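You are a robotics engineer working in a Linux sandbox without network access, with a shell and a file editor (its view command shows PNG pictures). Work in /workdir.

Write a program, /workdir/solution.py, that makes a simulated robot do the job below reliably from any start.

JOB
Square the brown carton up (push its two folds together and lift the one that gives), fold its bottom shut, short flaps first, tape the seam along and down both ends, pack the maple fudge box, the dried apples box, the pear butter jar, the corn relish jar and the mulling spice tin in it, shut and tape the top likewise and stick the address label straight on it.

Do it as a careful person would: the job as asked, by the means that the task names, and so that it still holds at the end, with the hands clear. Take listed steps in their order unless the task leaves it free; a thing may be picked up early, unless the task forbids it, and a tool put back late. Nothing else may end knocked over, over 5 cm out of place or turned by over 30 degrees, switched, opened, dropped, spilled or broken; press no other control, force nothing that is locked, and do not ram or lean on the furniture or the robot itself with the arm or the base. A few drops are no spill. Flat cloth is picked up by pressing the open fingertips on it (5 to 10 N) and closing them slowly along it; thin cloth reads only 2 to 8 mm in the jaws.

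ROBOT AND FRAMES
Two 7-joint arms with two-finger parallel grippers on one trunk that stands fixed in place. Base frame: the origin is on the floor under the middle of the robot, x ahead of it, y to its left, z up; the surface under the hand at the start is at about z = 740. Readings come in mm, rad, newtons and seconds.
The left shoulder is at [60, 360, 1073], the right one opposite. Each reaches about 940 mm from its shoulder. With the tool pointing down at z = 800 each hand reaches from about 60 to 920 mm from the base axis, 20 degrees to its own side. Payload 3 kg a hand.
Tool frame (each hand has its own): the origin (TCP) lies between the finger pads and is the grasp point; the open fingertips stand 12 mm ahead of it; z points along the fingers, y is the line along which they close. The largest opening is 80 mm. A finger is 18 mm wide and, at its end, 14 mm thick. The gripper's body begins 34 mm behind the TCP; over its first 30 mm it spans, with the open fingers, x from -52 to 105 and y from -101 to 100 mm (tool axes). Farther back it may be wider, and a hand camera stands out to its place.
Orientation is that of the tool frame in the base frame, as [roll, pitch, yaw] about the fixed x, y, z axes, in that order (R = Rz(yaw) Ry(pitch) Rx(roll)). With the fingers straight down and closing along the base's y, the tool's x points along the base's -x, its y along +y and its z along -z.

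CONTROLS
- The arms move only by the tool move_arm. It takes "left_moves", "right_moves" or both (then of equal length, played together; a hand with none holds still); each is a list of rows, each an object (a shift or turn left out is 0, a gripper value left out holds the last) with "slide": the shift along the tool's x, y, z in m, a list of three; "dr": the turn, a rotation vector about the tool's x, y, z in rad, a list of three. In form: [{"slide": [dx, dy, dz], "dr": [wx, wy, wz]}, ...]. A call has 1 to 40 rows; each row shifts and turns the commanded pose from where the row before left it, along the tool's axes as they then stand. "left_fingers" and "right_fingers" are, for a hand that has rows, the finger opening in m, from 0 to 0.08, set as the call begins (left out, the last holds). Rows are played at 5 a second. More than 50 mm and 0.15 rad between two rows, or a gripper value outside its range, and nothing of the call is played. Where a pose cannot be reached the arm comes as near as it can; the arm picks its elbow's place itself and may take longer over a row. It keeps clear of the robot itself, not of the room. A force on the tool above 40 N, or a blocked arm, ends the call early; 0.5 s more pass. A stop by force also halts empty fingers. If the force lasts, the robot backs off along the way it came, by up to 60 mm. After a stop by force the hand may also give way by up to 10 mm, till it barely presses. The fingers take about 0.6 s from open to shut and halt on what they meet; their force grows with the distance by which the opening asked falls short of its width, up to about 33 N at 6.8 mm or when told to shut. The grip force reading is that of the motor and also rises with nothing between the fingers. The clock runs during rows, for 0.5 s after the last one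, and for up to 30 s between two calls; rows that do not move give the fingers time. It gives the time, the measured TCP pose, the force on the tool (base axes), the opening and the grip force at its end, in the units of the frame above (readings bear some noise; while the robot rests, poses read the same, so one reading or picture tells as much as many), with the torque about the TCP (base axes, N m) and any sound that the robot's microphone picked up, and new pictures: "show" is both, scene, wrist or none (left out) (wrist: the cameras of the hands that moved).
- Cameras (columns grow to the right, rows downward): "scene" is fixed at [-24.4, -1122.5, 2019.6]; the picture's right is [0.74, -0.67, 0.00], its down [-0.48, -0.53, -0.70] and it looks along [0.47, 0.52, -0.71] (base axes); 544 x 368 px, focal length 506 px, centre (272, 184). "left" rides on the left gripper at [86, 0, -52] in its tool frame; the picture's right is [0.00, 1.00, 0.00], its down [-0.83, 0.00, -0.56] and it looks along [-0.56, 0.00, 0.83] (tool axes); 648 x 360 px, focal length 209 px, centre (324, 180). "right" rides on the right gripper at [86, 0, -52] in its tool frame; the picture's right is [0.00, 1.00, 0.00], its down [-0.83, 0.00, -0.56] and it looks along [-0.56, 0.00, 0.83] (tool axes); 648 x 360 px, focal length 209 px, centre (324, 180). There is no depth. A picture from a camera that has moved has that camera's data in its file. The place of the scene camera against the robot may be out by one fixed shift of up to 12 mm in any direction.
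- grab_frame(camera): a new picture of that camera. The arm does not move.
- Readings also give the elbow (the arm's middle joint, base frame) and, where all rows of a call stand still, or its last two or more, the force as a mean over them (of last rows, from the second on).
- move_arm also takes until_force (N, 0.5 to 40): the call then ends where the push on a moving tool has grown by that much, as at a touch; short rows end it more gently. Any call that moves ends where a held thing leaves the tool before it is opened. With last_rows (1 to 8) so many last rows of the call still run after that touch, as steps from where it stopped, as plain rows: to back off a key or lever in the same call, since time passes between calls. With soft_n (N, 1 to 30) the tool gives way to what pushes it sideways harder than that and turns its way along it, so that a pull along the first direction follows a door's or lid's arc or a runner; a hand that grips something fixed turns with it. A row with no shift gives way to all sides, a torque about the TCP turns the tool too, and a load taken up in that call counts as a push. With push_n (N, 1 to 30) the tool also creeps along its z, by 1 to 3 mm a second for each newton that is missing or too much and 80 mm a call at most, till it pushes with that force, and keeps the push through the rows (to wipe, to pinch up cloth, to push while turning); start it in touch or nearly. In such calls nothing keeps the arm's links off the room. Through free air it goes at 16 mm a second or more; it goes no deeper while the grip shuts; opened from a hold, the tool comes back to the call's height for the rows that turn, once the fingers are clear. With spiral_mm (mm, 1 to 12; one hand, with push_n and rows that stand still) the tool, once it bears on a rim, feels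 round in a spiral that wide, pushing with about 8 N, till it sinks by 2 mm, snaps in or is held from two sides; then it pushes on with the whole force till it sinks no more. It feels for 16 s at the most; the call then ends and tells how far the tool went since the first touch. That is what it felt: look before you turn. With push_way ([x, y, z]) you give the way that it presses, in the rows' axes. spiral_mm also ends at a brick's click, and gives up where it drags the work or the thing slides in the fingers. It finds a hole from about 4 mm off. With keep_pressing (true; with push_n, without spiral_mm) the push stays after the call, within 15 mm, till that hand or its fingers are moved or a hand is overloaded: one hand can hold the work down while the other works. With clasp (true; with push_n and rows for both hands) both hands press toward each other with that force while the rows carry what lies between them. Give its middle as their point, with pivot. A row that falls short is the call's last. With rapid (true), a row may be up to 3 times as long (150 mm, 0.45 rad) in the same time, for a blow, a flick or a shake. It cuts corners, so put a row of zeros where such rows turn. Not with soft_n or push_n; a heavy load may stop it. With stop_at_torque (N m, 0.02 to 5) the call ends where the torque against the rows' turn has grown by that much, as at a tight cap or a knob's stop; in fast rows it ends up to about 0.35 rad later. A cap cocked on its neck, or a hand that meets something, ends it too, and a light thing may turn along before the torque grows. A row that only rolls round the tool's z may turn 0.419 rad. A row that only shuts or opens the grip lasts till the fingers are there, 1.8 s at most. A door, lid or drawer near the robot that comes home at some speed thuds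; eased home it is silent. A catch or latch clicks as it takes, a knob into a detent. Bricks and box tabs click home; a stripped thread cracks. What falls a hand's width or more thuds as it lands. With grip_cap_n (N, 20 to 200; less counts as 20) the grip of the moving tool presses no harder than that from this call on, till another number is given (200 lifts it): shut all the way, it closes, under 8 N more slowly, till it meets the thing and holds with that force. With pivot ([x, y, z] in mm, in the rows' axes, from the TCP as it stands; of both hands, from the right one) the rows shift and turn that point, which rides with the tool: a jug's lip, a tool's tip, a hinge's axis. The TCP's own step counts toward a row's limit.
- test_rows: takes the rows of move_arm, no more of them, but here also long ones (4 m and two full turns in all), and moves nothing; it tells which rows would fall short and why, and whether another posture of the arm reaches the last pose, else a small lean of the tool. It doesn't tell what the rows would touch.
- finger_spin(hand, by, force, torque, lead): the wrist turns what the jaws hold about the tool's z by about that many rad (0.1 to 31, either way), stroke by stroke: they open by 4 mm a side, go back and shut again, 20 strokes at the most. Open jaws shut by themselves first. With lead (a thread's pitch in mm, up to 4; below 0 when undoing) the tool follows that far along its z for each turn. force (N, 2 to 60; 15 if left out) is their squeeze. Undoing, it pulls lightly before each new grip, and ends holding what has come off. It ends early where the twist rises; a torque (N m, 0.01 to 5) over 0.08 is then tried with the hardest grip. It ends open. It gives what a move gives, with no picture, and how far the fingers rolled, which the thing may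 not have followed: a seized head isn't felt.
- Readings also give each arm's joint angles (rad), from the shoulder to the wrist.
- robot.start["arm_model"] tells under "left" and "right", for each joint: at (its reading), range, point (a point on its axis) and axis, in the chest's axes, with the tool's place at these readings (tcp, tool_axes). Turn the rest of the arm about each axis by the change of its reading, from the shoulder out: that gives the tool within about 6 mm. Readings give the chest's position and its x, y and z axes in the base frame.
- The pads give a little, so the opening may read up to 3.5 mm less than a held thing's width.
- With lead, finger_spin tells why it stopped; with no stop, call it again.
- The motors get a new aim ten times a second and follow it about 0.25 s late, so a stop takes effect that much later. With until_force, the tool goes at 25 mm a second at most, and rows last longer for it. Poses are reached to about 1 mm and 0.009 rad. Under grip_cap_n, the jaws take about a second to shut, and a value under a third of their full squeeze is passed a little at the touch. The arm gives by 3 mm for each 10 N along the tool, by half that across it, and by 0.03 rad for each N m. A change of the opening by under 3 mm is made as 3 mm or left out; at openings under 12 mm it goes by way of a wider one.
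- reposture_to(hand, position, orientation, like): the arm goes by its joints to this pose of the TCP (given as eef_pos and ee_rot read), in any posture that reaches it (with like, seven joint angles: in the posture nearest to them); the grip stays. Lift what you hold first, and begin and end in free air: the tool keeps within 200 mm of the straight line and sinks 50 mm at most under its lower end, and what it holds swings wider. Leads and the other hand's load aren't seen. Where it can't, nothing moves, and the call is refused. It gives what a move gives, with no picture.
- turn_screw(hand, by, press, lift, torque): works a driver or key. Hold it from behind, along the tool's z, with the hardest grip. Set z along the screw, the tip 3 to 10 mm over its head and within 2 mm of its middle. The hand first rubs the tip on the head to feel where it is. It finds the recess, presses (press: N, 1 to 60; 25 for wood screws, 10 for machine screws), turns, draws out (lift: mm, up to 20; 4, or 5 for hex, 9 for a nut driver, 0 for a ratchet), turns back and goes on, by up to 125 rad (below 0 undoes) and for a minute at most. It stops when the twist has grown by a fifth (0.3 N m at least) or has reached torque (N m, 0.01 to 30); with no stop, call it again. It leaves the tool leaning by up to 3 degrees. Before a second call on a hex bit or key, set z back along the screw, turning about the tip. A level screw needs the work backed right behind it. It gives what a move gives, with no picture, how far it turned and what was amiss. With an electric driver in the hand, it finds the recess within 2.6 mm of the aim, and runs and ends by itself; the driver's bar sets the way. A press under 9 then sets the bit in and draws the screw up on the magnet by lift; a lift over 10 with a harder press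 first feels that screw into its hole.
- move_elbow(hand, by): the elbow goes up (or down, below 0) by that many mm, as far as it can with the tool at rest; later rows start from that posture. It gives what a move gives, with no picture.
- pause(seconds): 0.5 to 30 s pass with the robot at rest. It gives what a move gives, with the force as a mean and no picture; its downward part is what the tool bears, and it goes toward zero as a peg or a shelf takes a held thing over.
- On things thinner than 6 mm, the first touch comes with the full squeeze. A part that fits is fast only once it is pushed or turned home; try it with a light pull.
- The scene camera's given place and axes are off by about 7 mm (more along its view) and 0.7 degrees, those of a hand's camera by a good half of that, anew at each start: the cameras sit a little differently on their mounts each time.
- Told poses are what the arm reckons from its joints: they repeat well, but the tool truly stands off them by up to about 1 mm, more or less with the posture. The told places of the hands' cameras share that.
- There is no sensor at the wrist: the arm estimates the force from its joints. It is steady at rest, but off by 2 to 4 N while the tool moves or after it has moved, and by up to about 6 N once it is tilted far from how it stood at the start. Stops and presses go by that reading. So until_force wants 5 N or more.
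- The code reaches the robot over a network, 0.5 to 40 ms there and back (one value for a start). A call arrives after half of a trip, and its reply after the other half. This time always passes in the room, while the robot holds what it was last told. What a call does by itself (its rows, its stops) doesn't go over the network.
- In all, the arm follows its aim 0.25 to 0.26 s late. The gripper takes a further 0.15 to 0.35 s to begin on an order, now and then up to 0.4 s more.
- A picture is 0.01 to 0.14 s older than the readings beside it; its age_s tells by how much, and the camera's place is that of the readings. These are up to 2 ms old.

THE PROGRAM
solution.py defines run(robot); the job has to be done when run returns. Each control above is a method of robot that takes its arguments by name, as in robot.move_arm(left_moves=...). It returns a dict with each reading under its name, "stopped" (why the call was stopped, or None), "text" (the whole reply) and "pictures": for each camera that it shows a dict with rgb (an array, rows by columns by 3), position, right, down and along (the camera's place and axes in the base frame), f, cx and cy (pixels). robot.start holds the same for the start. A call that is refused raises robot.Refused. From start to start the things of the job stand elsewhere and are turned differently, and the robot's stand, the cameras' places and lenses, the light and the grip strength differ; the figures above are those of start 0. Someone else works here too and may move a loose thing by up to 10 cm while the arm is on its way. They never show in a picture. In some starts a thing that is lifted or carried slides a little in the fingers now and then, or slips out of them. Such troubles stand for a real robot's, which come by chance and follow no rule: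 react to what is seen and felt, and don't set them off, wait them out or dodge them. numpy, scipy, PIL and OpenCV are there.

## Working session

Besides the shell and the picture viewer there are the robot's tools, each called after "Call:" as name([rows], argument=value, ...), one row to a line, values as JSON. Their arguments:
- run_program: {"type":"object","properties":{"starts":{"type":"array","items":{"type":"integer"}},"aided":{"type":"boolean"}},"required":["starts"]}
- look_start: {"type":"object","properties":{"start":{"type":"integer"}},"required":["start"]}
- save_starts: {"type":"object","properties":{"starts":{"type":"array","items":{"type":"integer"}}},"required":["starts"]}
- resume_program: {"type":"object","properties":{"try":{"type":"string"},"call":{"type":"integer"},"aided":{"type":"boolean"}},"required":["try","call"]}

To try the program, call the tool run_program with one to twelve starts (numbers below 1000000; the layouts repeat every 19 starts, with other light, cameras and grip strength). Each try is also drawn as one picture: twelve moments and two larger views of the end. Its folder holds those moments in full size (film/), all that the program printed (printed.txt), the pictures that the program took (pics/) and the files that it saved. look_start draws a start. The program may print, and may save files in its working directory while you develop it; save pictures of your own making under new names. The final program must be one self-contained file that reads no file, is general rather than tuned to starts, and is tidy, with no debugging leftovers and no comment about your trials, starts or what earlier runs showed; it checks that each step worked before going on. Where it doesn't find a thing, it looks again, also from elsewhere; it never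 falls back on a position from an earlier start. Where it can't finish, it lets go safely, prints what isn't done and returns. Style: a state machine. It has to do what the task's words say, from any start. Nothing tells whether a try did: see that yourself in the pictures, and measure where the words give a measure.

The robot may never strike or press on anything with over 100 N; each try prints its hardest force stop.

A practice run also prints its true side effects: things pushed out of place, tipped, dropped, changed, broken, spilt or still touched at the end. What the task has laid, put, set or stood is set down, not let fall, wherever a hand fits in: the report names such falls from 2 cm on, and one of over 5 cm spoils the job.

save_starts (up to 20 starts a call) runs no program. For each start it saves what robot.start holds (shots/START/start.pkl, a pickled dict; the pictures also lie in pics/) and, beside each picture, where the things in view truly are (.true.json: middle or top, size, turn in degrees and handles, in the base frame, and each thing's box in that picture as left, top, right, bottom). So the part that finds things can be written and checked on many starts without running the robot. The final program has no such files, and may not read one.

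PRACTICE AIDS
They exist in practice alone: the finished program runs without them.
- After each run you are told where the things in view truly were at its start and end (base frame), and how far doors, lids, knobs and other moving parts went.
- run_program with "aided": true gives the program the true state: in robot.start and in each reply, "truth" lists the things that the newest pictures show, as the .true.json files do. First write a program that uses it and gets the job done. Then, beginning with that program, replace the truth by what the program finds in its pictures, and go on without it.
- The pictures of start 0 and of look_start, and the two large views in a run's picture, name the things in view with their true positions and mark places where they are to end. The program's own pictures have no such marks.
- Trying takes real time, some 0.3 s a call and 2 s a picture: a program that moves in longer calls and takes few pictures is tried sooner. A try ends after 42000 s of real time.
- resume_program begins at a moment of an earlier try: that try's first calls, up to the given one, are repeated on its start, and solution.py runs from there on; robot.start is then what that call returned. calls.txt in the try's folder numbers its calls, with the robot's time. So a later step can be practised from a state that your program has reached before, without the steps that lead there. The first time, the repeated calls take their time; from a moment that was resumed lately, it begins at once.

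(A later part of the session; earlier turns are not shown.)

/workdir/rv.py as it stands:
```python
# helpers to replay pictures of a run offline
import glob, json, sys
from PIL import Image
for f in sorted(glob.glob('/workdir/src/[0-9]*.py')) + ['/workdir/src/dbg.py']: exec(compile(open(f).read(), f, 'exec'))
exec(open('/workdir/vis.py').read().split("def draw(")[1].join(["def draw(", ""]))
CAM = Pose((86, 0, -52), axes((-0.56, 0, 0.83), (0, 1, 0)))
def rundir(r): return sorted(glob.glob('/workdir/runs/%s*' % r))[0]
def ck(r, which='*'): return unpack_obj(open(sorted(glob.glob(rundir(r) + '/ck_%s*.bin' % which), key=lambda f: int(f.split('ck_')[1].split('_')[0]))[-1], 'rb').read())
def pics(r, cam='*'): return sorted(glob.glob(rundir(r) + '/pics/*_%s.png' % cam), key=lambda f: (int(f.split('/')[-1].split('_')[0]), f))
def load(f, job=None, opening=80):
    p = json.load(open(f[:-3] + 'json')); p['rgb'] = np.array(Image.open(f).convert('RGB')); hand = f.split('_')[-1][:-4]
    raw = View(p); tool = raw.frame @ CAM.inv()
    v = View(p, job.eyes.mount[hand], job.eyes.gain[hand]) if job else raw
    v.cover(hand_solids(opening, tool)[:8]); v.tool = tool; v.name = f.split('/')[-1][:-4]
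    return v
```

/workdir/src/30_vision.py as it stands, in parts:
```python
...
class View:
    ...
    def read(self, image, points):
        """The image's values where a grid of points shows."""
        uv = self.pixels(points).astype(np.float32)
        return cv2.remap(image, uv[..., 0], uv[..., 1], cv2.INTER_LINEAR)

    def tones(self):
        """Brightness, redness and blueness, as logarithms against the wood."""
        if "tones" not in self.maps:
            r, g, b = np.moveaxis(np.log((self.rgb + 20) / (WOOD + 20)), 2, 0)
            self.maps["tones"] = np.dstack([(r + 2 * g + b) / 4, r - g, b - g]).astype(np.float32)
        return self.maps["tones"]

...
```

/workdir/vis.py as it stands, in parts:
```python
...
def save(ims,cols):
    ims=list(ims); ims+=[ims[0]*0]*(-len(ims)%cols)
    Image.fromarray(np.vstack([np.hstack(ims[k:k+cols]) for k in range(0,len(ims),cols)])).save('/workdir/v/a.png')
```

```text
truly, parts that move: brown carton left bottom flap turns from 90 (shut) to 0 (open) degrees: 0 at the start, 0 to 113.4 on the way, 88.9 at the end; brown carton front bottom flap turns from 90 (shut) to 0 (open) degrees: 0 at the start, -3.2 to 88.6 on the way, 58.8 at the end; brown carton back bottom flap turns from 90 (shut) to 0 (open) degrees: 0 at the start, -0.8 to 90 on the way, 77.1 at the end; brown carton left wall turns from 90 (shut) to 0 (open) degrees: 2 at the start, 2 to 90.4 on the way, 87.4 at the end; brown carton back wall turns from 90 (shut) to 0 (open) degrees: 178 at the start, 89.6 to 178 on the way, 92.6 at the end; brown carton right wall turns from 90 (shut) to 0 (open) degrees: 2 at the start, 2 to 90.4 on the way, 87.4 at the end; brown carton left top flap turns from 90 (shut) to 0 (open) degrees: 0 at the start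, 0 to 0 on the way, 0 at the end; brown carton front top flap turns from 90 (shut) to 0 (open) degrees: 0 at the start, -0.7 to 0.4 on the way, -0.3 at the end
tape: the tape gun does not stay in the jaws
Not done: tape the bottom; pack the goods; fold the top shut; tape the top; stick the label on
ended after give_up #214 t=420

start 41: the program ran to its end; ended at 92 s after 44 calls; force stops 0; side effects: none; picture: runs/062_start41/film.png
truly, at the start (base frame, mm): brown carton middle [725.0, -246.0, 742.0], turned -86.0 degrees; maple fudge box middle [872.0, -95.0, 758.0], turned 2.0 degrees; brown carton inside top [675.0, -249.0, 818.0], turned -86.0 degrees; dried apples box middle [691.0, 217.0, 762.0], turned -174.0 degrees; pear butter jar middle [672.0, -63.0, 763.0], turned 20.0 degrees; corn relish jar middle [656.0, 50.0, 763.0], turned 84.0 degrees; mulling spice tin middle [740.0, 108.0, 760.0], turned 152.0 degrees; address label middle [829.0, 26.0, 815.0], turned -91.0 degrees; brown carton back bottom flap middle [641.0, -402.0, 751.0], turned to 0.0 degrees (shut 90.0, open 0.0); brown carton right bottom flap middle [647.0, -432.0, 744.0], turned to -0.0 degrees (shut 90.0, open 0.0); label feeder middle [855.0, 25.0, 777.0], turned -91.0 degrees; brown carton front bottom flap middle [631.0, -252.0, 742.0], turned to 0.0 degrees (shut 90.0, open 0.0); brown carton left bottom flap middle [633.0, -222.0, 748.0], turned to 0.0 degrees (shut 90.0, open 0.0); brown carton back wall middle [735.0, -395.0, 751.0], turned to 178.0 degrees (shut 90.0, open 0.0); brown carton right wall middle [737.0, -426.0, 744.0], turned to 2.0 degrees (shut 90.0, open 0.0); brown carton left wall middle [723.0, -216.0, 748.0], turned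 to 2.0 degrees (shut 90.0, open 0.0)
truly, at the end (base frame, mm): brown carton middle [725.0, -246.0, 742.0], turned -86.0 degrees; maple fudge box middle [872.0, -95.0, 758.0], turned 2.0 degrees; brown carton inside top [675.0, -249.0, 818.0], turned -86.0 degrees; dried apples box middle [691.0, 217.0, 762.0], turned -174.0 degrees; pear butter jar middle [584.0, 235.0, 763.0], turned -46.0 degrees; corn relish jar middle [728.0, 284.0, 763.0], turned 17.0 degrees; mulling spice tin middle [634.0, 293.0, 760.0], turned 70.0 degrees; address label middle [829.0, 26.0, 815.0], turned -91.0 degrees; brown carton back bottom flap middle [641.0, -402.0, 751.0], turned to 0.0 degrees (shut 90.0, open 0.0); brown carton right bottom flap middle [647.0, -432.0, 744.0], turned to -0.0 degrees (shut 90.0, open 0.0); label feeder middle [855.0, 25.0, 777.0], turned -91.0 degrees; brown carton back wall middle [735.0, -395.0, 751.0], turned to 178.0 degrees (shut 90.0, open 0.0); brown carton right wall middle [737.0, -426.0, 744.0], turned to 2.0 degrees (shut 90.0, open 0.0); brown carton front bottom flap middle [631.0, -252.0, 742.0], turned to 0.0 degrees (shut 90.0, open 0.0); brown carton left bottom flap middle [633.0, -222.0, 748.0], turned to 0.0 degrees (shut 90.0, open 0.0); brown carton right top flap middle [827.0, -419.0, 744.0], turned to -0.0 degrees (shut 90.0, open 0.0)
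truly, parts that move: brown carton back bottom flap turns from 90 (shut) to 0 (open) degrees: 0 at the start, 0 to 0 on the way, 0 at the end; brown carton right bottom flap turns from 90 (shut) to 0 (open) degrees: -0 at the start, -0 to -0 on the way, -0 at the end; brown carton front bottom flap turns from 90 (shut) to 0 (open) degrees: 0 at the start, 0 to 0 on the way, 0 at the end; brown carton left bottom flap turns from 90 (shut) to 0 (open) degrees: 0 at the start, 0 to 0 on the way, 0 at the end; brown carton back wall turns from 90 (shut) to 0 (open) degrees: 178 at the start, 178 to 178 on the way, 178 at the end; brown carton right wall turns from 90 (shut) to 0 (open) degrees: 2 at the start, 2 to 2 on the way, 2 at the end; brown carton left wall turns from 90 (shut) to 0 (open) degrees: 2 at the start, 2 to 2 on the way, 2 at the end; brown carton back top flap turns from 90 (shut) to 0 (open) degrees: 0 at the start, 0 to 0 on the way, 0 at the end
clear: the pear butter jar is not where it was put
Not done: square the carton up; fold the bottom shut; tape the bottom; pack the goods; fold the top shut; tape the top; stick the label on
ended after give_up #44 t=92

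start 42: the program ran to its end; ended at 563 s after 244 calls; force stops 0; side effects: parcel fudge is still touched; picture: runs/062_start42/film.png
truly, at the start (base frame, mm): brown carton middle [749.0, -267.0, 742.0], turned -91.0 degrees; maple fudge box middle [731.0, -48.0, 758.0], turned 129.0 degrees; brown carton inside top [700.0, -266.0, 818.0], turned -91.0 degrees; dried apples box middle [715.0, 56.0, 762.0], turned -82.0 degrees; pear butter jar middle [607.0, -17.0, 763.0], turned -108.0 degrees; corn relish jar middle [582.0, 199.0, 763.0], turned -92.0 degrees; mulling spice tin middle [631.0, 106.0, 760.0], turned -68.0 degrees; address label middle [887.0, 30.0, 815.0], turned -86.0 degrees; brown carton back bottom flap middle [654.0, -415.0, 751.0], turned to 0.0 degrees (shut 90.0, open 0.0); brown carton right bottom flap middle [657.0, -446.0, 744.0], turned to -0.0 degrees (shut 90.0, open 0.0); brown carton front bottom flap middle [655.0, -265.0, 742.0], turned to 0.0 degrees (shut 90.0, open 0.0); brown carton left bottom flap middle [660.0, -235.0, 748.0], turned to 0.0 degrees (shut 90.0, open 0.0); brown carton back wall middle [747.0, -417.0, 751.0], turned to 178.0 degrees (shut 90.0, open 0.0); brown carton right wall middle [747.0, -447.0, 744.0], turned to 2.0 degrees (shut 90.0, open 0.0); label feeder middle [913.0, 32.0, 777.0], turned -86.0 degrees; brown carton left wall middle [750.0, -237.0, 748.0], turned to 2.0 degrees (shut 90.0, open 0.0)
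truly, at the end (base frame, mm): brown carton middle [621.0, -147.0, 797.0], turned 166.0 degrees; maple fudge box middle [689.0, -85.0, 953.0], turned 163.0 degrees; brown carton inside top [641.0, -72.0, 748.0], turned 166.0 degrees; dried apples box middle [610.0, 266.0, 762.0], turned -107.0 degrees; pear butter jar middle [779.0, 243.0, 763.0], turned -174.0 degrees; corn relish jar middle [582.0, 199.0, 763.0], turned -92.0 degrees; mulling spice tin middle [697.0, 254.0, 760.0], turned -135.0 degrees; address label middle [887.0, 30.0, 815.0], turned -86.0 degrees; brown carton left top flap middle [741.0, -98.0, 887.0], turned to 0.0 degrees (shut 90.0, open 0.0); brown carton front top flap middle [612.0, -183.0, 860.0], turned to -79.0 degrees (shut 90.0, open 0.0); brown carton back top flap middle [663.0, 40.0, 861.0], turned to -77.3 degrees (shut 90.0, open 0.0); brown carton right top flap middle [534.0, -45.0, 887.0], turned to -0.0 degrees (shut 90.0, open 0.0); brown carton left wall middle [741.0, -98.0, 797.0], turned to 87.4 degrees (shut 90.0, open 0.0); brown carton back wall middle [653.0, 4.0, 797.0], turned to 92.6 degrees (shut 90.0, open 0.0); brown carton left bottom flap middle [704.0, -90.0, 745.0], turned to 89.8 degrees (shut 90.0, open 0.0); brown carton right wall middle [534.0, -45.0, 797.0], turned to 87.4 degrees (shut 90.0, open 0.0)
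truly, parts that move: brown carton back bottom flap turns from 90 (shut) to 0 (open) degrees: 0 at the start, -0.9 to 90.2 on the way, 90.1 at the end; brown carton right bottom flap turns from 90 (shut) to 0 (open) degrees: -0 at the start, -0 to 113 on the way, 89.8 at the end; brown carton front bottom flap turns from 90 (shut) to 0 (open) degrees: 0 at the start, -3.4 to 90.2 on the way, 90.1 at the end; brown carton left bottom flap turns from 90 (shut) to 0 (open) degrees: 0 at the start, 0 to 112.1 on the way, 89.8 at the end; brown carton back wall turns from 90 (shut) to 0 (open) degrees: 178 at the start, 89.5 to 178 on the way, 92.6 at the end; brown carton right wall turns from 90 (shut) to 0 (open) degrees: 2 at the start, 2 to 90.5 on the way, 87.4 at the end; brown carton left wall turns from 90 (shut) to 0 (open) degrees: 2 at the start, 2 to 90.5 on the way, 87.4 at the end; brown carton back top flap turns from 90 (shut) to 0 (open) degrees: 0 at the start, -149.6 to 2.2 on the way, -77.3 at the end
pack: a move was cut short: out of reach
Not done: pack the goods; fold the top shut; tape the top; stick the label on
ended after give_up #244 t=563

start 43: the program did not end by itself; ended at 11 s after 9 calls; force stops 0; side effects: none; picture: runs/062_start43/film.png
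truly, at the start (base frame, mm): brown carton middle [785.0, -216.0, 742.0], turned -87.0 degrees; maple fudge box middle [577.0, 129.0, 758.0], turned 86.0 degrees; brown carton inside top [736.0, -219.0, 818.0], turned -87.0 degrees; dried apples box middle [767.0, 192.0, 762.0], turned 100.0 degrees; pear butter jar middle [686.0, -45.0, 763.0], turned -136.0 degrees; corn relish jar middle [750.0, 60.0, 763.0], turned -175.0 degrees; mulling spice tin middle [676.0, 140.0, 760.0], turned 108.0 degrees; address label middle [880.0, 4.0, 815.0], turned -110.0 degrees; brown carton left bottom flap middle [694.0, -191.0, 748.0], turned to 0.0 degrees (shut 90.0, open 0.0); brown carton front bottom flap middle [692.0, -221.0, 742.0], turned to 0.0 degrees (shut 90.0, open 0.0); brown carton back bottom flap middle [700.0, -371.0, 751.0], turned to 0.0 degrees (shut 90.0, open 0.0); brown carton right bottom flap middle [706.0, -401.0, 744.0], turned to -0.0 degrees (shut 90.0, open 0.0); brown carton left wall middle [784.0, -186.0, 748.0], turned to 2.0 degrees (shut 90.0, open 0.0)
truly, at the end (base frame, mm): brown carton middle [785.0, -216.0, 742.0], turned -87.0 degrees; maple fudge box middle [577.0, 129.0, 758.0], turned 86.0 degrees; brown carton inside top [736.0, -219.0, 818.0], turned -87.0 degrees; dried apples box middle [767.0, 192.0, 762.0], turned 100.0 degrees; pear butter jar middle [686.0, -45.0, 763.0], turned -136.0 degrees; corn relish jar middle [750.0, 60.0, 763.0], turned -175.0 degrees; mulling spice tin middle [676.0, 140.0, 760.0], turned 108.0 degrees; address label middle [880.0, 4.0, 815.0], turned -110.0 degrees; brown carton right bottom flap middle [706.0, -401.0, 744.0], turned to -0.0 degrees (shut 90.0, open 0.0); brown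 carton back bottom flap middle [700.0, -371.0, 751.0], turned to 0.0 degrees (shut 90.0, open 0.0); brown carton right wall middle [795.0, -396.0, 744.0], turned to 2.0 degrees (shut 90.0, open 0.0); brown carton back wall middle [794.0, -366.0, 751.0], turned to 178.0 degrees (shut 90.0, open 0.0); red tape gun middle [852.0, -585.0, 769.0], turned 34.0 degrees; brown carton left bottom flap middle [694.0, -191.0, 748.0], turned to 0.0 degrees (shut 90.0, open 0.0); brown carton right top flap middle [885.0, -391.0, 744.0], turned to -0.0 degrees (shut 90.0, open 0.0); brown carton back top flap middle [887.0, -360.0, 751.0], turned to 0.0 degrees (shut 90.0, open 0.0)
truly, parts that move: brown carton left bottom flap turns from 90 (shut) to 0 (open) degrees: 0 at the start, 0 to 0 on the way, 0 at the end; brown carton front bottom flap turns from 90 (shut) to 0 (open) degrees: 0 at the start, 0 to 0 on the way, 0 at the end; brown carton back bottom flap turns from 90 (shut) to 0 (open) degrees: 0 at the start, 0 to 0 on the way, 0 at the end; brown carton right bottom flap turns from 90 (shut) to 0 (open) degrees: -0 at the start, -0 to -0 on the way, -0 at the end; brown carton left wall turns from 90 (shut) to 0 (open) degrees: 2 at the start, 2 to 2 on the way, 2 at the end; brown carton back wall turns from 90 (shut) to 0 (open) degrees: 178 at the start, 178 to 178 on the way, 178 at the end; brown carton right wall turns from 90 (shut) to 0 (open) degrees: 2 at the start, 2 to 2 on the way, 2 at the end; brown carton back top flap turns from 90 (shut) to 0 (open) degrees: 0 at the start, 0 to 0 on the way, 0 at the end

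start 44: the program ran to its end; ended at 424 s after 186 calls; force stops 0; side effects: parcel back bottom is still touched; parcel gun is still touched; picture: runs/062_start44/film.png
truly, at the start (base frame, mm): brown carton middle [719.0, -239.0, 742.0], turned -113.0 degrees; maple fudge box middle [774.0, -40.0, 758.0], turned -171.0 degrees; brown carton inside top [673.0, -219.0, 818.0], turned -113.0 degrees; dried apples box middle [716.0, 221.0, 762.0], turned -118.0 degrees; pear butter jar middle [659.0, -42.0, 763.0], turned 96.0 degrees; corn relish jar middle [635.0, 53.0, 763.0], turned 104.0 degrees; mulling spice tin middle [722.0, 48.0, 760.0], turned -73.0 degrees; address label middle [809.0, 72.0, 815.0], turned -91.0 degrees; brown carton back bottom flap middle [574.0, -340.0, 751.0], turned to 0.0 degrees (shut 90.0, open 0.0); brown carton right bottom flap middle [565.0, -369.0, 744.0], turned to -0.0 degrees (shut 90.0, open 0.0); brown carton front bottom flap middle [632.0, -202.0, 742.0], turned to 0.0 degrees (shut 90.0, open 0.0); brown carton left bottom flap middle [648.0, -176.0, 748.0], turned to 0.0 degrees (shut 90.0, open 0.0); brown carton back wall middle [660.0, -376.0, 751.0], turned to 178.0 degrees (shut 90.0, open 0.0); brown carton left wall middle [731.0, -211.0, 748.0], turned to 2.0 degrees (shut 90.0, open 0.0); brown carton back top flap middle [746.0, -413.0, 751.0], turned to 0.0 degrees (shut 90.0, open 0.0); label feeder middle [835.0, 72.0, 777.0], turned -91.0 degrees
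truly, at the end (base frame, mm): brown carton middle [626.0, -236.0, 871.0], turned -13.0 degrees; maple fudge box middle [811.0, 225.0, 758.0], turned 73.0 degrees; brown carton inside top [643.0, -161.0, 921.0], turned -13.0 degrees; dried apples box middle [716.0, 221.0, 762.0], turned -118.0 degrees; corn relish jar middle [643.0, 160.0, 763.0], turned 37.0 degrees; mulling spice tin middle [622.0, 240.0, 760.0], turned -170.0 degrees; address label middle [809.0, 72.0, 815.0], turned -91.0 degrees; brown carton back bottom flap middle [658.0, -125.0, 927.0], turned to 90.3 degrees (shut 90.0, open 0.0); red tape gun middle [456.0, -98.0, 1033.0], turned -17.0 degrees; brown carton left bottom flap middle [579.0, -148.0, 923.0], turned to 89.9 degrees (shut 90.0, open 0.0); brown carton back wall middle [667.0, -87.0, 871.0], turned to 92.6 degrees (shut 90.0, open 0.0); brown carton front bottom flap middle [635.0, -199.0, 927.0], turned to 90.2 degrees (shut 90.0, open 0.0); brown carton left wall middle [542.0, -138.0, 871.0], turned to 87.4 degrees (shut 90.0, open 0.0); brown carton right bottom flap middle [714.0, -175.0, 923.0], turned to 89.9 degrees (shut 90.0, open 0.0); brown carton left top flap middle [543.0, -138.0, 782.0], turned to 1.2 degrees (shut 90.0, open 0.0); brown carton front top flap middle [626.0, -236.0, 778.0], turned to -0.5 degrees (shut 90.0, open 0.0)
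truly, parts that move: brown carton back bottom flap turns from 90 (shut) to 0 (open) degrees: 0 at the start, -0.9 to 90.3 on the way, 90.3 at the end; brown carton right bottom flap turns from 90 (shut) to 0 (open) degrees: -0 at the start, -0 to 113.1 on the way, 89.9 at the end; brown carton front bottom flap turns from 90 (shut) to 0 (open) degrees: 0 at the start, -3.4 to 90.3 on the way, 90.2 at the end; brown carton left bottom flap turns from 90 (shut) to 0 (open) degrees: 0 at the start, 0 to 112.6 on the way, 89.9 at the end; brown carton back wall turns from 90 (shut) to 0 (open) degrees: 178 at the start, 90.5 to 178 on the way, 92.6 at the end; brown carton left wall turns from 90 (shut) to 0 (open) degrees: 2 at the start, 2 to 89.5 on the way, 87.4 at the end; brown carton back top flap turns from 90 (shut) to 0 (open) degrees: 0 at the start, -1.3 to 1.5 on the way, 0.5 at the end; brown carton front top flap turns from 90 (shut) to 0 (open) degrees: 0 at the start, -0.7 to 0.1 on the way, -0.5 at the end
tape: the roller does not meet the carton
Not done: tape the bottom; pack the goods; fold the top shut; tape the top; stick the label on
ended after give_up #186 t=424

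start 45: the program ran to its end; ended at 37 s after 13 calls; force stops 0; side effects: none; picture: runs/062_start45/film.png
truly, at the start (base frame, mm): brown carton middle [758.0, -255.0, 742.0], turned -84.0 degrees; maple fudge box middle [615.0, -12.0, 758.0], turned 16.0 degrees; brown carton inside top [708.0, -261.0, 818.0], turned -84.0 degrees; dried apples box middle [661.0, 214.0, 762.0], turned 147.0 degrees; pear butter jar middle [694.0, 93.0, 763.0], turned 100.0 degrees; corn relish jar middle [594.0, -111.0, 763.0], turned 107.0 degrees; mulling spice tin middle [829.0, -97.0, 760.0], turned -82.0 degrees; address label middle [835.0, 30.0, 815.0], turned -90.0 degrees; brown carton back bottom flap middle [680.0, -414.0, 751.0], turned to 0.0 degrees (shut 90.0, open 0.0); brown carton front bottom flap middle [664.0, -265.0, 742.0], turned to 0.0 degrees (shut 90.0, open 0.0); brown carton left bottom flap middle [665.0, -235.0, 748.0], turned to 0.0 degrees (shut 90.0, open 0.0); label feeder middle [861.0, 30.0, 777.0], turned -90.0 degrees; brown carton back wall middle [773.0, -404.0, 751.0], turned to 178.0 degrees (shut 90.0, open 0.0); brown carton left wall middle [755.0, -225.0, 748.0], turned to 2.0 degrees (shut 90.0, open 0.0); brown carton back top flap middle [867.0, -395.0, 751.0], turned to 0.0 degrees (shut 90.0, open 0.0); red tape gun middle [754.0, -626.0, 769.0], turned 10.0 degrees
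truly, at the end (base frame, mm): brown carton middle [758.0, -255.0, 742.0], turned -84.0 degrees; maple fudge box middle [615.0, -12.0, 758.0], turned 16.0 degrees; brown carton inside top [708.0, -261.0, 818.0], turned -84.0 degrees; dried apples box middle [661.0, 214.0, 762.0], turned 147.0 degrees; pear butter jar middle [694.0, 93.0, 763.0], turned 100.0 degrees; corn relish jar middle [594.0, -111.0, 763.0], turned 107.0 degrees; mulling spice tin middle [829.0, -97.0, 760.0], turned -82.0 degrees; address label middle [835.0, 30.0, 815.0], turned -90.0 degrees; label feeder middle [861.0, 30.0, 777.0], turned -90.0 degrees; brown carton left wall middle [755.0, -225.0, 748.0], turned to 2.0 degrees (shut 90.0, open 0.0); brown carton left bottom flap middle [665.0, -235.0, 748.0], turned to 0.0 degrees (shut 90.0, open 0.0); brown carton back bottom flap middle [680.0, -414.0, 751.0], turned to 0.0 degrees (shut 90.0, open 0.0); brown carton left top flap middle [844.0, -216.0, 748.0], turned to 0.0 degrees (shut 90.0, open 0.0); brown carton front bottom flap middle [664.0, -265.0, 742.0], turned to 0.0 degrees (shut 90.0, open 0.0); brown carton front top flap middle [851.0, -246.0, 742.0], turned to 0.0 degrees (shut 90.0, open 0.0); brown carton back wall middle [773.0, -404.0, 751.0], turned to 178.0 degrees (shut 90.0, open 0.0)
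truly, parts that move: brown carton back bottom flap turns from 90 (shut) to 0 (open) degrees: 0 at the start, 0 to 0 on the way, 0 at the end; brown carton front bottom flap turns from 90 (shut) to 0 (open) degrees: 0 at the start, 0 to 0 on the way, 0 at the end; brown carton left bottom flap turns from 90 (shut) to 0 (open) degrees: 0 at the start, 0 to 0 on the way, 0 at the end; brown carton back wall turns from 90 (shut) to 0 (open) degrees: 178 at the start, 178 to 178 on the way, 178 at the end; brown carton left wall turns from 90 (shut) to 0 (open) degrees: 2 at the start, 2 to 2 on the way, 2 at the end; brown carton back top flap turns from 90 (shut) to 0 (open) degrees: 0 at the start, 0 to 0 on the way, 0 at the end; brown carton right bottom flap turns from 90 (shut) to 0 (open) degrees: -0 at the start, -0 to -0 on the way, -0 at the end; brown carton left top flap turns from 90 (shut) to 0 (open) degrees: 0 at the start, 0 to 0 on the way, 0 at the end
clear: the pear butter jar is not where it was
Not done: square the carton up; fold the bottom shut; tape the bottom; pack the goods; fold the top shut; tape the top; stick the label on
ended after give_up #13 t=37

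start 46: the program ran to its end; ended at 624 s after 275 calls; force stops 0; side effects: parcel fudge is still touched; picture: runs/062_start46/film.png
truly, at the start (base frame, mm): brown carton middle [672.0, -370.0, 742.0], turned -81.0 degrees; maple fudge box middle [706.0, -142.0, 758.0], turned -126.0 degrees; brown carton inside top [623.0, -378.0, 818.0], turned -81.0 degrees; dried apples box middle [745.0, -26.0, 762.0], turned -31.0 degrees; pear butter jar middle [604.0, -150.0, 763.0], turned -89.0 degrees; corn relish jar middle [607.0, -72.0, 763.0], turned 130.0 degrees; mulling spice tin middle [659.0, 67.0, 760.0], turned 158.0 degrees; address label middle [861.0, -50.0, 815.0], turned -81.0 degrees; brown carton left bottom flap middle [579.0, -355.0, 748.0], turned to 0.0 degrees (shut 90.0, open 0.0); brown carton front bottom flap middle [579.0, -385.0, 742.0], turned to 0.0 degrees (shut 90.0, open 0.0); brown carton back bottom flap middle [603.0, -533.0, 751.0], turned to 0.0 degrees (shut 90.0, open 0.0); brown carton left wall middle [667.0, -340.0, 748.0], turned to 2.0 degrees (shut 90.0, open 0.0); brown carton back wall middle [696.0, -518.0, 751.0], turned to 178.0 degrees (shut 90.0, open 0.0); brown carton left top flap middle [756.0, -326.0, 748.0], turned to 0.0 degrees (shut 90.0, open 0.0); brown carton front top flap middle [765.0, -355.0, 742.0], turned to 0.0 degrees (shut 90.0, open 0.0); brown carton back top flap middle [788.0, -503.0, 751.0], turned to 0.0 degrees (shut 90.0, open 0.0)
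truly, at the end (base frame, mm): brown carton middle [621.0, -175.0, 797.0], turned 165.0 degrees; maple fudge box middle [681.0, -126.0, 955.0], turned 163.0 degrees; brown carton inside top [641.0, -101.0, 748.0], turned 165.0 degrees; dried apples box middle [611.0, 226.0, 762.0], turned -107.0 degrees; pear butter jar middle [706.0, 156.0, 763.0], turned -156.0 degrees; corn relish jar middle [777.0, 215.0, 763.0], turned 63.0 degrees; address label middle [861.0, -50.0, 815.0], turned -81.0 degrees; brown carton left top flap middle [741.0, -129.0, 887.0], turned to 0.0 degrees (shut 90.0, open 0.0); brown carton front top flap middle [611.0, -211.0, 861.0], turned to -78.4 degrees (shut 90.0, open 0.0); brown carton back top flap middle [665.0, 10.0, 861.0], turned to -77.7 degrees (shut 90.0, open 0.0); brown carton right top flap middle [535.0, -72.0, 887.0], turned to -0.0 degrees (shut 90.0, open 0.0); brown carton left wall middle [741.0, -129.0, 797.0], turned to 87.4 degrees (shut 90.0, open 0.0); brown carton back wall middle [655.0, -26.0, 797.0], turned to 92.6 degrees (shut 90.0, open 0.0); brown carton left bottom flap middle [704.0, -120.0, 746.0], turned to 89.9 degrees (shut 90.0, open 0.0); brown carton right wall middle [535.0, -72.0, 797.0], turned to 87.4 degrees (shut 90.0, open 0.0); brown carton front bottom flap middle [631.0, -139.0, 742.0], turned to 90.2 degrees (shut 90.0, open 0.0)
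truly, parts that move: brown carton left bottom flap turns from 90 (shut) to 0 (open) degrees: 0 at the start, 0 to 110.6 on the way, 89.9 at the end; brown carton front bottom flap turns from 90 (shut) to 0 (open) degrees: 0 at the start, -3.4 to 90.3 on the way, 90.2 at the end; brown carton back bottom flap turns from 90 (shut) to 0 (open) degrees: 0 at the start, -0.6 to 90.3 on the way, 90.2 at the end; brown carton left wall turns from 90 (shut) to 0 (open) degrees: 2 at the start, 2 to 89.2 on the way, 87.4 at the end; brown carton back wall turns from 90 (shut) to 0 (open) degrees: 178 at the start, 90.7 to 178 on the way, 92.6 at the end; brown carton left top flap turns from 90 (shut) to 0 (open) degrees: 0 at the start, 0 to 0 on the way, 0 at the end; brown carton front top flap turns from 90 (shut) to 0 (open) degrees: 0 at the start, -152.8 to 0.2 on the way, -78.4 at the end; brown carton back top flap turns from 90 (shut) to 0 (open) degrees: 0 at the start, -151 to 1.5 on the way, -77.7 at the end
pack: a move was cut short: out of reach
Not done: pack the goods; fold the top shut; tape the top; stick the label on
ended after give_up #275 t=624

start 48: the program ran to its end; ended at 383 s after 173 calls; force stops 0; side effects: parcel back bottom is still touched; parcel front bottom is still touched; picture: runs/062_start48/film.png
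truly, at the start (base frame, mm): brown carton middle [678.0, -311.0, 742.0], turned -74.0 degrees; maple fudge box middle [877.0, -137.0, 758.0], turned 154.0 degrees; brown carton inside top [630.0, -325.0, 818.0], turned -74.0 degrees; dried apples box middle [755.0, 33.0, 762.0], turned -93.0 degrees; pear butter jar middle [680.0, -19.0, 763.0], turned -108.0 degrees; corn relish jar middle [700.0, -102.0, 763.0], turned 22.0 degrees; mulling spice tin middle [712.0, 118.0, 760.0], turned -173.0 degrees; address label middle [862.0, 27.0, 815.0], turned -76.0 degrees; brown carton left bottom flap middle [584.0, -307.0, 748.0], turned to 0.0 degrees (shut 90.0, open 0.0); brown carton front bottom flap middle [588.0, -337.0, 742.0], turned to 0.0 degrees (shut 90.0, open 0.0); label feeder middle [887.0, 34.0, 777.0], turned -76.0 degrees; brown carton left wall middle [670.0, -282.0, 748.0], turned to 2.0 degrees (shut 90.0, open 0.0); brown carton back bottom flap middle [628.0, -481.0, 751.0], turned to 0.0 degrees (shut 90.0, open 0.0); brown carton right bottom flap middle [640.0, -509.0, 744.0], turned to -0.0 degrees (shut 90.0, open 0.0); brown carton left top flap middle [757.0, -258.0, 748.0], turned to 0.0 degrees (shut 90.0, open 0.0); brown carton back wall middle [719.0, -456.0, 751.0], turned to 178.0 degrees (shut 90.0, open 0.0)
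truly, at the end (base frame, mm): brown carton middle [618.0, -142.0, 871.0], turned -18.0 degrees; maple fudge box middle [607.0, 199.0, 758.0], turned 73.0 degrees; brown carton inside top [643.0, -70.0, 921.0], turned -18.0 degrees; dried apples box middle [761.0, 182.0, 762.0], turned -107.0 degrees; pear butter jar middle [776.0, 256.0, 763.0], turned 170.0 degrees; corn relish jar middle [620.0, 279.0, 763.0], turned -46.0 degrees; mulling spice tin middle [695.0, 252.0, 760.0], turned 119.0 degrees; address label middle [862.0, 27.0, 815.0], turned -76.0 degrees; brown carton left bottom flap middle [580.0, -50.0, 923.0], turned to 89.7 degrees (shut 90.0, open 0.0); brown carton front bottom flap middle [630.0, -106.0, 929.0], turned to 87.3 degrees (shut 90.0, open 0.0); brown carton left wall middle [544.0, -37.0, 871.0], turned to 87.4 degrees (shut 90.0, open 0.0); brown carton back bottom flap middle [661.0, -35.0, 927.0], turned to 90.0 degrees (shut 90.0, open 0.0); brown carton back wall middle [673.0, 1.0, 871.0], turned to 92.6 degrees (shut 90.0, open 0.0); brown carton right bottom flap middle [711.0, -91.0, 923.0], turned to 89.7 degrees (shut 90.0, open 0.0); brown carton left top flap middle [544.0, -37.0, 782.0], turned to 0.0 degrees (shut 90.0, open 0.0); red tape gun middle [866.0, -626.0, 769.0], turned 7.0 degrees
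truly, parts that move: brown carton left bottom flap turns from 90 (shut) to 0 (open) degrees: 0 at the start, 0 to 112.3 on the way, 89.7 at the end; brown carton front bottom flap turns from 90 (shut) to 0 (open) degrees: 0 at the start, -3.4 to 88.5 on the way, 87.3 at the end; brown carton left wall turns from 90 (shut) to 0 (open) degrees: 2 at the start, 2 to 89.4 on the way, 87.4 at the end; brown carton back bottom flap turns from 90 (shut) to 0 (open) degrees: 0 at the start, -1 to 90 on the way, 90 at the end; brown carton right bottom flap turns from 90 (shut) to 0 (open) degrees: -0 at the start, -0 to 113.6 on the way, 89.7 at the end; brown carton left top flap turns from 90 (shut) to 0 (open) degrees: 0 at the start, 0 to 0 on the way, 0 at the end; brown carton back wall turns from 90 (shut) to 0 (open) degrees: 178 at the start, 90.6 to 178 on the way, 92.6 at the end; brown carton right wall turns from 90 (shut) to 0 (open) degrees: 2 at the start, 2 to 89.4 on the way, 87.4 at the end
tape: a move was cut short: out of reach
Not done: tape the bottom; pack the goods; fold the top shut; tape the top; stick the label on
ended after give_up #173 t=383

start 49: the program ran to its end; ended at 98 s after 46 calls; force stops 0; side effects: none; picture: runs/062_start49/film.png
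truly, at the start (base frame, mm): brown carton middle [791.0, -364.0, 742.0], turned -105.0 degrees; maple fudge box middle [693.0, -76.0, 758.0], turned -121.0 degrees; brown carton inside top [743.0, -351.0, 818.0], turned -105.0 degrees; dried apples box middle [749.0, 74.0, 762.0], turned 94.0 degrees; pear butter jar middle [602.0, -281.0, 763.0], turned -56.0 degrees; corn relish jar middle [581.0, -89.0, 763.0], turned -2.0 degrees; mulling spice tin middle [651.0, 78.0, 760.0], turned -52.0 degrees; address label middle [845.0, -66.0, 815.0], turned -88.0 degrees; brown carton back bottom flap middle [661.0, -485.0, 751.0], turned to 0.0 degrees (shut 90.0, open 0.0); brown carton right bottom flap middle [657.0, -515.0, 744.0], turned to -0.0 degrees (shut 90.0, open 0.0); brown carton front bottom flap middle [700.0, -340.0, 742.0], turned to 0.0 degrees (shut 90.0, open 0.0); brown carton left bottom flap middle [711.0, -312.0, 748.0], turned to 0.0 degrees (shut 90.0, open 0.0); brown carton back wall middle [752.0, -509.0, 751.0], turned to 178.0 degrees (shut 90.0, open 0.0); brown carton right wall middle [744.0, -538.0, 744.0], turned to 2.0 degrees (shut 90.0, open 0.0); brown carton left wall middle [798.0, -335.0, 748.0], turned to 2.0 degrees (shut 90.0, open 0.0)
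truly, at the end (base frame, mm): brown carton middle [791.0, -364.0, 742.0], turned -105.0 degrees; brown carton inside top [743.0, -351.0, 818.0], turned -105.0 degrees; dried apples box middle [776.0, 206.0, 762.0], turned 73.0 degrees; pear butter jar middle [602.0, -281.0, 763.0], turned -56.0 degrees; corn relish jar middle [581.0, -89.0, 763.0], turned -2.0 degrees; mulling spice tin middle [693.0, 203.0, 760.0], turned -119.0 degrees; address label middle [845.0, -66.0, 815.0], turned -88.0 degrees; brown carton left bottom flap middle [711.0, -312.0, 748.0], turned to 0.0 degrees (shut 90.0, open 0.0); brown carton front bottom flap middle [700.0, -340.0, 742.0], turned to 0.0 degrees (shut 90.0, open 0.0); label feeder middle [871.0, -65.0, 777.0], turned -88.0 degrees; brown carton back bottom flap middle [661.0, -485.0, 751.0], turned to 0.0 degrees (shut 90.0, open 0.0); brown carton left wall middle [798.0, -335.0, 748.0], turned to 2.0 degrees (shut 90.0, open 0.0); brown carton right bottom flap middle [657.0, -515.0, 744.0], turned to -0.0 degrees (shut 90.0, open 0.0); brown carton back wall middle [752.0, -509.0, 751.0], turned to 178.0 degrees (shut 90.0, open 0.0); brown carton right wall middle [744.0, -538.0, 744.0], turned to 2.0 degrees (shut 90.0, open 0.0); brown carton left top flap middle [885.0, -358.0, 748.0], turned to 0.0 degrees (shut 90.0, open 0.0)
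truly, parts that move: brown carton back bottom flap turns from 90 (shut) to 0 (open) degrees: 0 at the start, 0 to 0 on the way, 0 at the end; brown carton right bottom flap turns from 90 (shut) to 0 (open) degrees: -0 at the start, -0 to -0 on the way, -0 at the end; brown carton front bottom flap turns from 90 (shut) to 0 (open) degrees: 0 at the start, 0 to 0 on the way, 0 at the end; brown carton left bottom flap turns from 90 (shut) to 0 (open) degrees: 0 at the start, 0 to 0 on the way, 0 at the end; brown carton back wall turns from 90 (shut) to 0 (open) degrees: 178 at the start, 178 to 178 on the way, 178 at the end; brown carton right wall turns from 90 (shut) to 0 (open) degrees: 2 at the start, 2 to 2 on the way, 2 at the end; brown carton left wall turns from 90 (shut) to 0 (open) degrees: 2 at the start, 2 to 2 on the way, 2 at the end; brown carton left top flap turns from 90 (shut) to 0 (open) degrees: 0 at the start, 0 to 0 on the way, 0 at the end
clear: the corn relish jar is not where it was
Not done: square the carton up; fold the bottom shut; tape the bottom; pack the goods; fold the top shut; tape the top; stick the label on
ended after give_up #46 t=98

start 50: the program ran to its end; ended at 523 s after 262 calls; force stops 0; side effects: parcel back bottom is still touched; parcel front bottom is still touched; picture: runs/062_start50/film.png
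truly, at the start (base frame, mm): brown carton middle [712.0, -207.0, 742.0], turned -82.0 degrees; maple fudge box middle [730.0, 4.0, 758.0], turned -95.0 degrees; brown carton inside top [663.0, -214.0, 818.0], turned -82.0 degrees; dried apples box middle [736.0, 147.0, 762.0], turned -103.0 degrees; pear butter jar middle [646.0, 13.0, 763.0], turned -96.0 degrees; corn relish jar middle [887.0, -32.0, 763.0], turned 77.0 degrees; mulling spice tin middle [593.0, 145.0, 760.0], turned -41.0 degrees; address label middle [860.0, 97.0, 815.0], turned -60.0 degrees; brown carton front bottom flap middle [619.0, -220.0, 742.0], turned to 0.0 degrees (shut 90.0, open 0.0); brown carton left bottom flap middle [619.0, -190.0, 748.0], turned to 0.0 degrees (shut 90.0, open 0.0); brown carton back bottom flap middle [641.0, -368.0, 751.0], turned to 0.0 degrees (shut 90.0, open 0.0); brown carton left wall middle [708.0, -177.0, 748.0], turned to 2.0 degrees (shut 90.0, open 0.0); brown carton back wall middle [733.0, -355.0, 751.0], turned to 178.0 degrees (shut 90.0, open 0.0); brown carton left top flap middle [797.0, -164.0, 748.0], turned to 0.0 degrees (shut 90.0, open 0.0); brown carton front top flap middle [805.0, -193.0, 742.0], turned to 0.0 degrees (shut 90.0, open 0.0); brown carton back top flap middle [826.0, -342.0, 751.0], turned to 0.0 degrees (shut 90.0, open 0.0)
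truly, at the end (base frame, mm): brown carton middle [612.0, -146.0, 871.0], turned -17.0 degrees; maple fudge box middle [633.0, 335.0, 758.0], turned -107.0 degrees; brown carton inside top [635.0, -73.0, 921.0], turned -17.0 degrees; dried apples box middle [691.0, 257.0, 762.0], turned -107.0 degrees; pear butter jar middle [777.0, 246.0, 763.0], turned -164.0 degrees; corn relish jar middle [682.0, 187.0, 763.0], turned -5.0 degrees; address label middle [860.0, 97.0, 815.0], turned -60.0 degrees; brown carton left bottom flap middle [572.0, -55.0, 923.0], turned to 89.7 degrees (shut 90.0, open 0.0); brown carton front bottom flap middle [623.0, -110.0, 928.0], turned to 88.7 degrees (shut 90.0, open 0.0); brown carton back bottom flap middle [653.0, -38.0, 927.0], turned to 90.0 degrees (shut 90.0, open 0.0); brown carton left wall middle [536.0, -42.0, 871.0], turned to 87.4 degrees (shut 90.0, open 0.0); red tape gun middle [830.0, -553.0, 769.0], turned 23.0 degrees; brown carton back wall middle [664.0, -2.0, 871.0], turned to 92.6 degrees (shut 90.0, open 0.0); brown carton right bottom flap middle [704.0, -93.0, 923.0], turned to 89.7 degrees (shut 90.0, open 0.0); brown carton left top flap middle [536.0, -42.0, 782.0], turned to 0.0 degrees (shut 90.0, open 0.0); brown carton right wall middle [740.0, -106.0, 871.0], turned to 87.4 degrees (shut 90.0, open 0.0)
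truly, parts that move: brown carton front bottom flap turns from 90 (shut) to 0 (open) degrees: 0 at the start, -3.4 to 88.8 on the way, 88.7 at the end; brown carton left bottom flap turns from 90 (shut) to 0 (open) degrees: 0 at the start, 0 to 112.3 on the way, 89.7 at the end; brown carton back bottom flap turns from 90 (shut) to 0 (open) degrees: 0 at the start, -0.8 to 90 on the way, 90 at the end; brown carton left wall turns from 90 (shut) to 0 (open) degrees: 2 at the start, 2 to 88.9 on the way, 87.4 at the end; brown carton back wall turns from 90 (shut) to 0 (open) degrees: 178 at the start, 91.1 to 178 on the way, 92.6 at the end; brown carton left top flap turns from 90 (shut) to 0 (open) degrees: 0 at the start, 0 to 0 on the way, 0 at the end; brown carton front top flap turns from 90 (shut) to 0 (open) degrees: 0 at the start, -0.9 to 0.2 on the way, -0.9 at the end; brown carton back top flap turns from 90 (shut) to 0 (open) degrees: 0 at the start, 0 to 1.3 on the way, 1.3 at the end
tape: the tape gun does not stay in the jaws
Not done: tape the bottom; pack the goods; fold the top shut; tape the top; stick the label on
ended after give_up #262 t=523
```

```bash
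cd /workdir; for s in 38 39 41 45 49 43; do echo "--- $s"; grep -v '^   (\|give_up' runs/062_start$s/log.txt | tail -7 | cut -c1-150; done; cat runs/062_start43/printed.txt | tail -5; tail -3 runs/062_start43/calls.txt
```

```text
--- 38
== clear #44 t=92
  #45 t=96 L[729 -42 820] e[-1.9 -1.7 -0.3] F[-0.6  1.7  1.6] w62.9 
 >#46 see_good maple [731.  -40.8] true [-1.  -0.3 18. ] yaw+0 tilt0 sc0.78 0.4s
  #47 t=100 L[731 -40 767] e[-0.1  0.3  0.9] F[ 0.  -0.6  2.3] w62.9 
  #48 t=102 L[731 -41 767] e[0.  0.1 0.6] F[-0.9  1.4  2.9] w46.1 
  #49 t=103 L[730 -40 791] e[-0.5  0.5 -0.4] F[ 0.4  1.9 -0.1] w46.1 
  #50 t=106 L[634 116 828] e[ 37.3 -59.   -0.3] F[-0.8 -0.2  0.2] w33.6 stopped in row 13 (left hand): the held thing left the tool; the commanded pos
--- 39
== clear #37 t=76
  #38 t=83 L[ 788 -104  820] e[-0.9  0.  -0.5] F[-2.4  0.9  0.7] w62.7 
 >#39 see_good corn  [ 791.1 -104.4] true [-2.1 -0.6 23. ] yaw+3 tilt0 sc0.17 0.3s
  #40 t=86 L[ 791 -104  777] e[0.3 0.4 0. ] F[-2.   1.9  0.6] w62.7 
  #41 t=88 L[ 791 -104  777] e[ 0.3  0.3 -0.2] F[-2.   1.8  0.3] w46.9 
  #42 t=89 L[ 791 -104  801] e[ 0.   0.  -0.6] F[-1.3 -0.2 -1.9] w46.9 
  #43 t=90 L[776 -76 839] e[ 180.9 -343.8   -0.1] F[-2.9 -0.2  0.2] w25.6 stopped in row 4 (left hand): the held thing left the tool; the commanded po
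--- 41
  #38 t=83 L[674 -62 801] e[ 0.7  0.4 -0.6] F[-0.4  0.4 -4. ] w46.9 
  #39 t=87 L[583 236 801] e[-0.1  0.6 -1.4] F[-0.7  0.1 -3.9] w46.9 
  #40 t=87 L[583 235 793] e[ 0.  -0.3 -0.3] F[-0.9  0.2 -0.5] w46.9 
  #41 t=89 L[584 234 777] e[ 0.9 -0.5  1.9] F[-1.1  0.2  0.3] w46.9 stopped in row 6 (left hand): the force on the tool changed by as much as was aske
  #42 t=91 L[584 234 777] e[0. 0. 0.] F[-1.1  0.2  0.3] w62.9 
  #43 t=92 L[583 234 835] e[-0.7 -0.1 -0.3] F[-0.2  0.3 -1.2] w62.9 
 >#44 see_good pear  [583. 235.] true [-0.3  1.  23. ] yaw+61 tilt0 sc0.59 0.3s
--- 45
  #7 t=10 L[621 -20 960] e[ 0.7 -0.5  0.5] F[ 0.8 -1.4  0.2] w80.0 R[ 700 -449  960] e[-0.2  0.8 -0.3] F[0.8 1.4 0.3] w80.0 
 > edges 541.0 401.0 sites [ 630. -125.] [621. -70.] label [56.9 -0.8 75. ] yaw-90 tilt0 flat [0.6 1.5 2. ] yaw+0 tilt0 gun [ 1.4 -5.7 29. ] yaw+2 til
== clear #9 t=10
  #10 t=32 R[ 540 -481 1061] e[ 0.  -0.6  0.6] F[1.  0.7 0.7] w80.0 
  #11 t=33 repose R[ 540 -480 1060] e[ 0.   0.9 -0.4] F[0.6 0.4 0.5] w80.0 
  #12 t=37 L[695  94 820] e[0.7 0.3 0.2] F[ 0.1 -0.4  0.6] w63.0 
 >#13 see_good pear  [694.6  93.6] true [-0.6 -0.6 23. ] yaw-80 tilt0 sc0.55 0.4s
--- 49
  #41 t=91 L[606 212 766] e[-0.5 -0.2  2.2] F[-1.3 -1.1  3.2] w46.5 
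  #42 t=93 L[606 212 766] e[-0.6 -0.1  2.2] F[-0.2 -1.7 -0.1] w62.4 
  #43 t=94 L[606 212 836] e[-1.  -0.5  0.9] F[-1.6  0.5 -0.5] w62.4 
 >#44 see_good maple [605.4 213.2] true [ 1.   0.9 18. ] yaw+0 tilt0 sc0.71 0.4s
== clear #44 t=94
  #45 t=98 L[580 -90 821] e[-0.6 -1.   1. ] F[-1.5 -1.1  0.9] w62.4 
 >#46 see_good corn  [580.6 -89.2] true [ 0.4  0.2 23. ] yaw-2 tilt0 sc0.20 0.3s
--- 43
== survey #0 t=0
  #1 t=2 L[ 620  150 1010] e[0.2 0.5 0.5] F[ 0.  -0.2 -1.2] w80.0 R[ 620 -380 1010] e[-0.3  0.  -0.5] F[1.3 1.2 0.5] w80.0 
  #4 t=6 L[700 129 960] e[ 0.3 -0.6  0. ] F[ 0.6 -0.4  0.6] w80.0 R[ 700 -480  960] e[0.2 0.1 0.3] F[0.  1.5 1.9] w80.0 
  #7 t=11 L[619 -19 960] e[-0.8  0.8  0.2] F[-0.4 -0.9 -1.4] w80.0 R[ 700 -450  960] e[-0.2 -0.1 -0.1] F[-0.9 -0.9  0.1] w80.0 
7 11.0 s move_arm
8 11.0 s grab_frame
9 11.1 s grab_frame
```

```bash
cd /workdir; for s in 40 44 48 50 42 46; do echo "--- $s"; grep 'handle' runs/062_start$s/log.txt | sed 's/ handle//; s/ yaw.*tilt/ t/; s/true//; s/  */ /g' | tr -d '\n' | cut -c1-900; echo; done; for s in 48 42; do grep -v '^   (\|give_up' runs/062_start$s/log.txt | tail -4 | cut -c1-330; done
```

```text
--- 40
 >#143 [ 1. -0.2] [45.4 -0.1 0.8] t0 >#145 [-15. 7.9] [45.4 -0.6 -6.2] t9 >#156 [-13.5 1.7] [44.6 0.2 0.5] t0 >#158 [-15. 7.9] [44.6 0.1 -4.9] t8 >#169 [-5.5 1.5] [45.7 -0.5 0.5] t0 >#171 [-15. 7.9] [44.9 -0. -5.9] t9 >#182 [-10.5 0.9] [44.8 -0.4 0.5] t0 >#184 [ 7.5 -15.7] [43.8 -0.4 -5.6] t9 >#195 [-5.5 2. ] [44.7 0.4 0. ] t0 >#197 [ 30.5 -15.4] [45. -0.4 -6.1] t9 >#208 [-13.5 0.3] [45.2 -0.2 0.8] t0 >#210 [-15. 7.9] [44.6 -0.1 -6.7] t9

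--- 44
 >#158 [8.5 2. ] [45.7 0.4 0.4] t0 >#160 [1. 3.4] [45.9 -0.2 -1.2] t3 >#163 [5. 2.] [45.6 -0.3 -1.2] t75 >#165 [2. 2.2] [45.5 -0. -1.7] t92 >#168 [-3.5 3.9] [45.9 -0.5 -1.1] t92 >#175 [ 5. -0.2] [49.7 -0.7 0. ] t91

--- 48

--- 50
 >#177 [10.5 -0.1] [45.9 -0.2 0.4] t0 >#179 [-11.5 0.2] [46.4 -0.6 0.4] t0 >#190 [-8. 1.4] [45.1 0.4 -0.6] t0 >#192 [-6. 0.3] [45.2 0.2 -0.4] t0 >#195 [24.5 -4. ] [45.4 0.5 -0.1] t75 >#197 [-11. 1.] [45.6 0.1 -0.7] t0 >#199 [-14. 1.2] [45.6 0.2 -0.7] t0 >#210 [10. 0.] [46.7 -0.4 0.2] t0 >#212 [10. -0.3] [46.3 -0.3 0.4] t0 >#215 [23. -5.4] [46. -0.2 0.4] t75 >#217 [11. -0.6] [46. 0.4 0.2] t0 >#219 [ 9.5 -0.1] [46.6 0.5 0.2] t1 >#230 [-15. 0.6] [45.6 -0.2 -0.4] t0 >#232 [2.5 0.7] [45.2 -0.1 -0.1] t1 >#243 [-14. 0.2] [46.4 -0.1 -0. ] t0 >#245 [-4. -0.1] [46.3 -0.1 -0.3] t0 >#256 [9.5 0.6] [45.7 0.4 -0. ] t0 >#258 [-15. 0.4] [45.8 0.4 0.1] t1

--- 42
 >#162 [11.5 1.5] [45.5 0.3 -0.5] t0 >#164 [10. 2.1] [46.1 0. -0.8] t0 >#167 [8. 2.5] [45.8 -0.2 -1.5] t75 >#169 [18. -2.1] [45.2 0.7 -1.2] t91 >#173 [15. -0.4] [45. 0.2 -0.7] t90 >#182 [15. -0.8] [45.8 -0.3 -0.9] t90 >#199 [10. 2.] [45.3 -0.4 -0.5] t1 >#201 [12. 1.1] [45.6 0.5 -0.5] t1

--- 46
 >#173 [11. 1.7] [45.6 0.1 0.4] t0 >#175 [13.5 0.4] [45. -0.2 0.7] t0 >#178 [ 22.5 -12.7] [ 41.9 0.6 -14.1] t76 >#180 [ 22. -11.4] [ 41.7 0.3 -14.1] t21 >#182 [ 21. -11.1] [ 41.6 0.3 -14.4] t21 >#193 [7.5 1.9] [46.4 0.4 0.8] t0 >#195 [5.5 2.6] [47. 0.4 0.6] t0 >#198 [4.5 1.4] [47.1 -0.3 0.2] t75 >#200 [11.5 -1.1] [46.3 -0.1 0.4] t91 >#204 [11. -0.8] [46.7 0.3 0.8] t91 >#213 [5. 0.9] [46.6 -0.2 0.2] t90 >#230 [ 20.5 -12.2] [ 43.5 -0.4 -13.3] t20 >#232 [ 20.5 -12. ] [ 43.2 0.2 -13.5] t20

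== tape #170 t=372
  #171 t=379 R[ 540 -480 1060] e[-0.3 -0.4 -0.5] F[-0.1  1.3 -0.2] w80.1 
  #172 t=380 repose R[ 540 -480 1060] e[0.3 0.1 0.5] F[-0.3  0.7  0.1] w80.1 
  #173 t=383 R[ 814 -641  924] e[-10.2   6.7   3.7] F[-1.9  0.7 -2.1] w54.9 right hand out of reach, approached as far as the arm can: row 11 (row 11: the arm is stretched; short by 13.0 mm and 0.0 rad)
  #241 t=553 L[718 334 776] e[-0.3 -0.4 -1.5] F[-1.4  0.5  2.2] w62.5 
  #242 t=556 L[718 334 776] e[-0.4 -0.3 -1.3] F[-1.   0.4  1.9] w46.2 
  #243 t=557 L[718 334 801] e[-1.1 -0.5 -1.5] F[-0.7  2.   0.7] w46.2 
  #244 t=563 L[687 -85 972] e[ 2.5 20.3 -2.9] F[ 0.7  1.1 -1.1] w46.2 R[ 739 -216  982] e[ 0.7 -0.3 -2.2] F[-0.6  0.4 -0.6] w79.9 left hand out of reach, approached as far as the arm can: row 25 (row 25: the arm would meet the other arm; short by 21.0 mm and 0.087 rad)
```

```bash
cd /workdir; python3 - <<'EOF'
exec(open('/workdir/rv.py').read())
ims=[]
for r,idx in (('062_start46',None),('062_start40',None),('062_start50',None)):
    job=ck(r); fs=[]
    for f in pics(r,'right'):
        v=load(f,job,22)
        if (v.tones()[50:200,324,1]>0.35).mean()>0.8 and (v.tones()[50,285:365,1]>0.35).mean()>0.9: fs.append(f)
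    print(r,[f.split('/')[-1][:3] for f in fs])
    for f in ([fs[1],fs[2],fs[3]] if '46' in r else fs[:2] if '40' in r else [fs[1],fs[4]]): ims.append(np.array(Image.open(f).convert('RGB'))[:,214:434])
save(ims,7)
EOF
```

```text
062_start46 ['208', '210', '230', '232', '235', '238', '242', '252']
062_start40 ['173', '187', '201', '215', '229', '243']
062_start50 ['212', '214', '226', '228', '232', '234', '236', '248', '250', '253', '255', '257', '269', '271', '283', '285', '296', '298']
```

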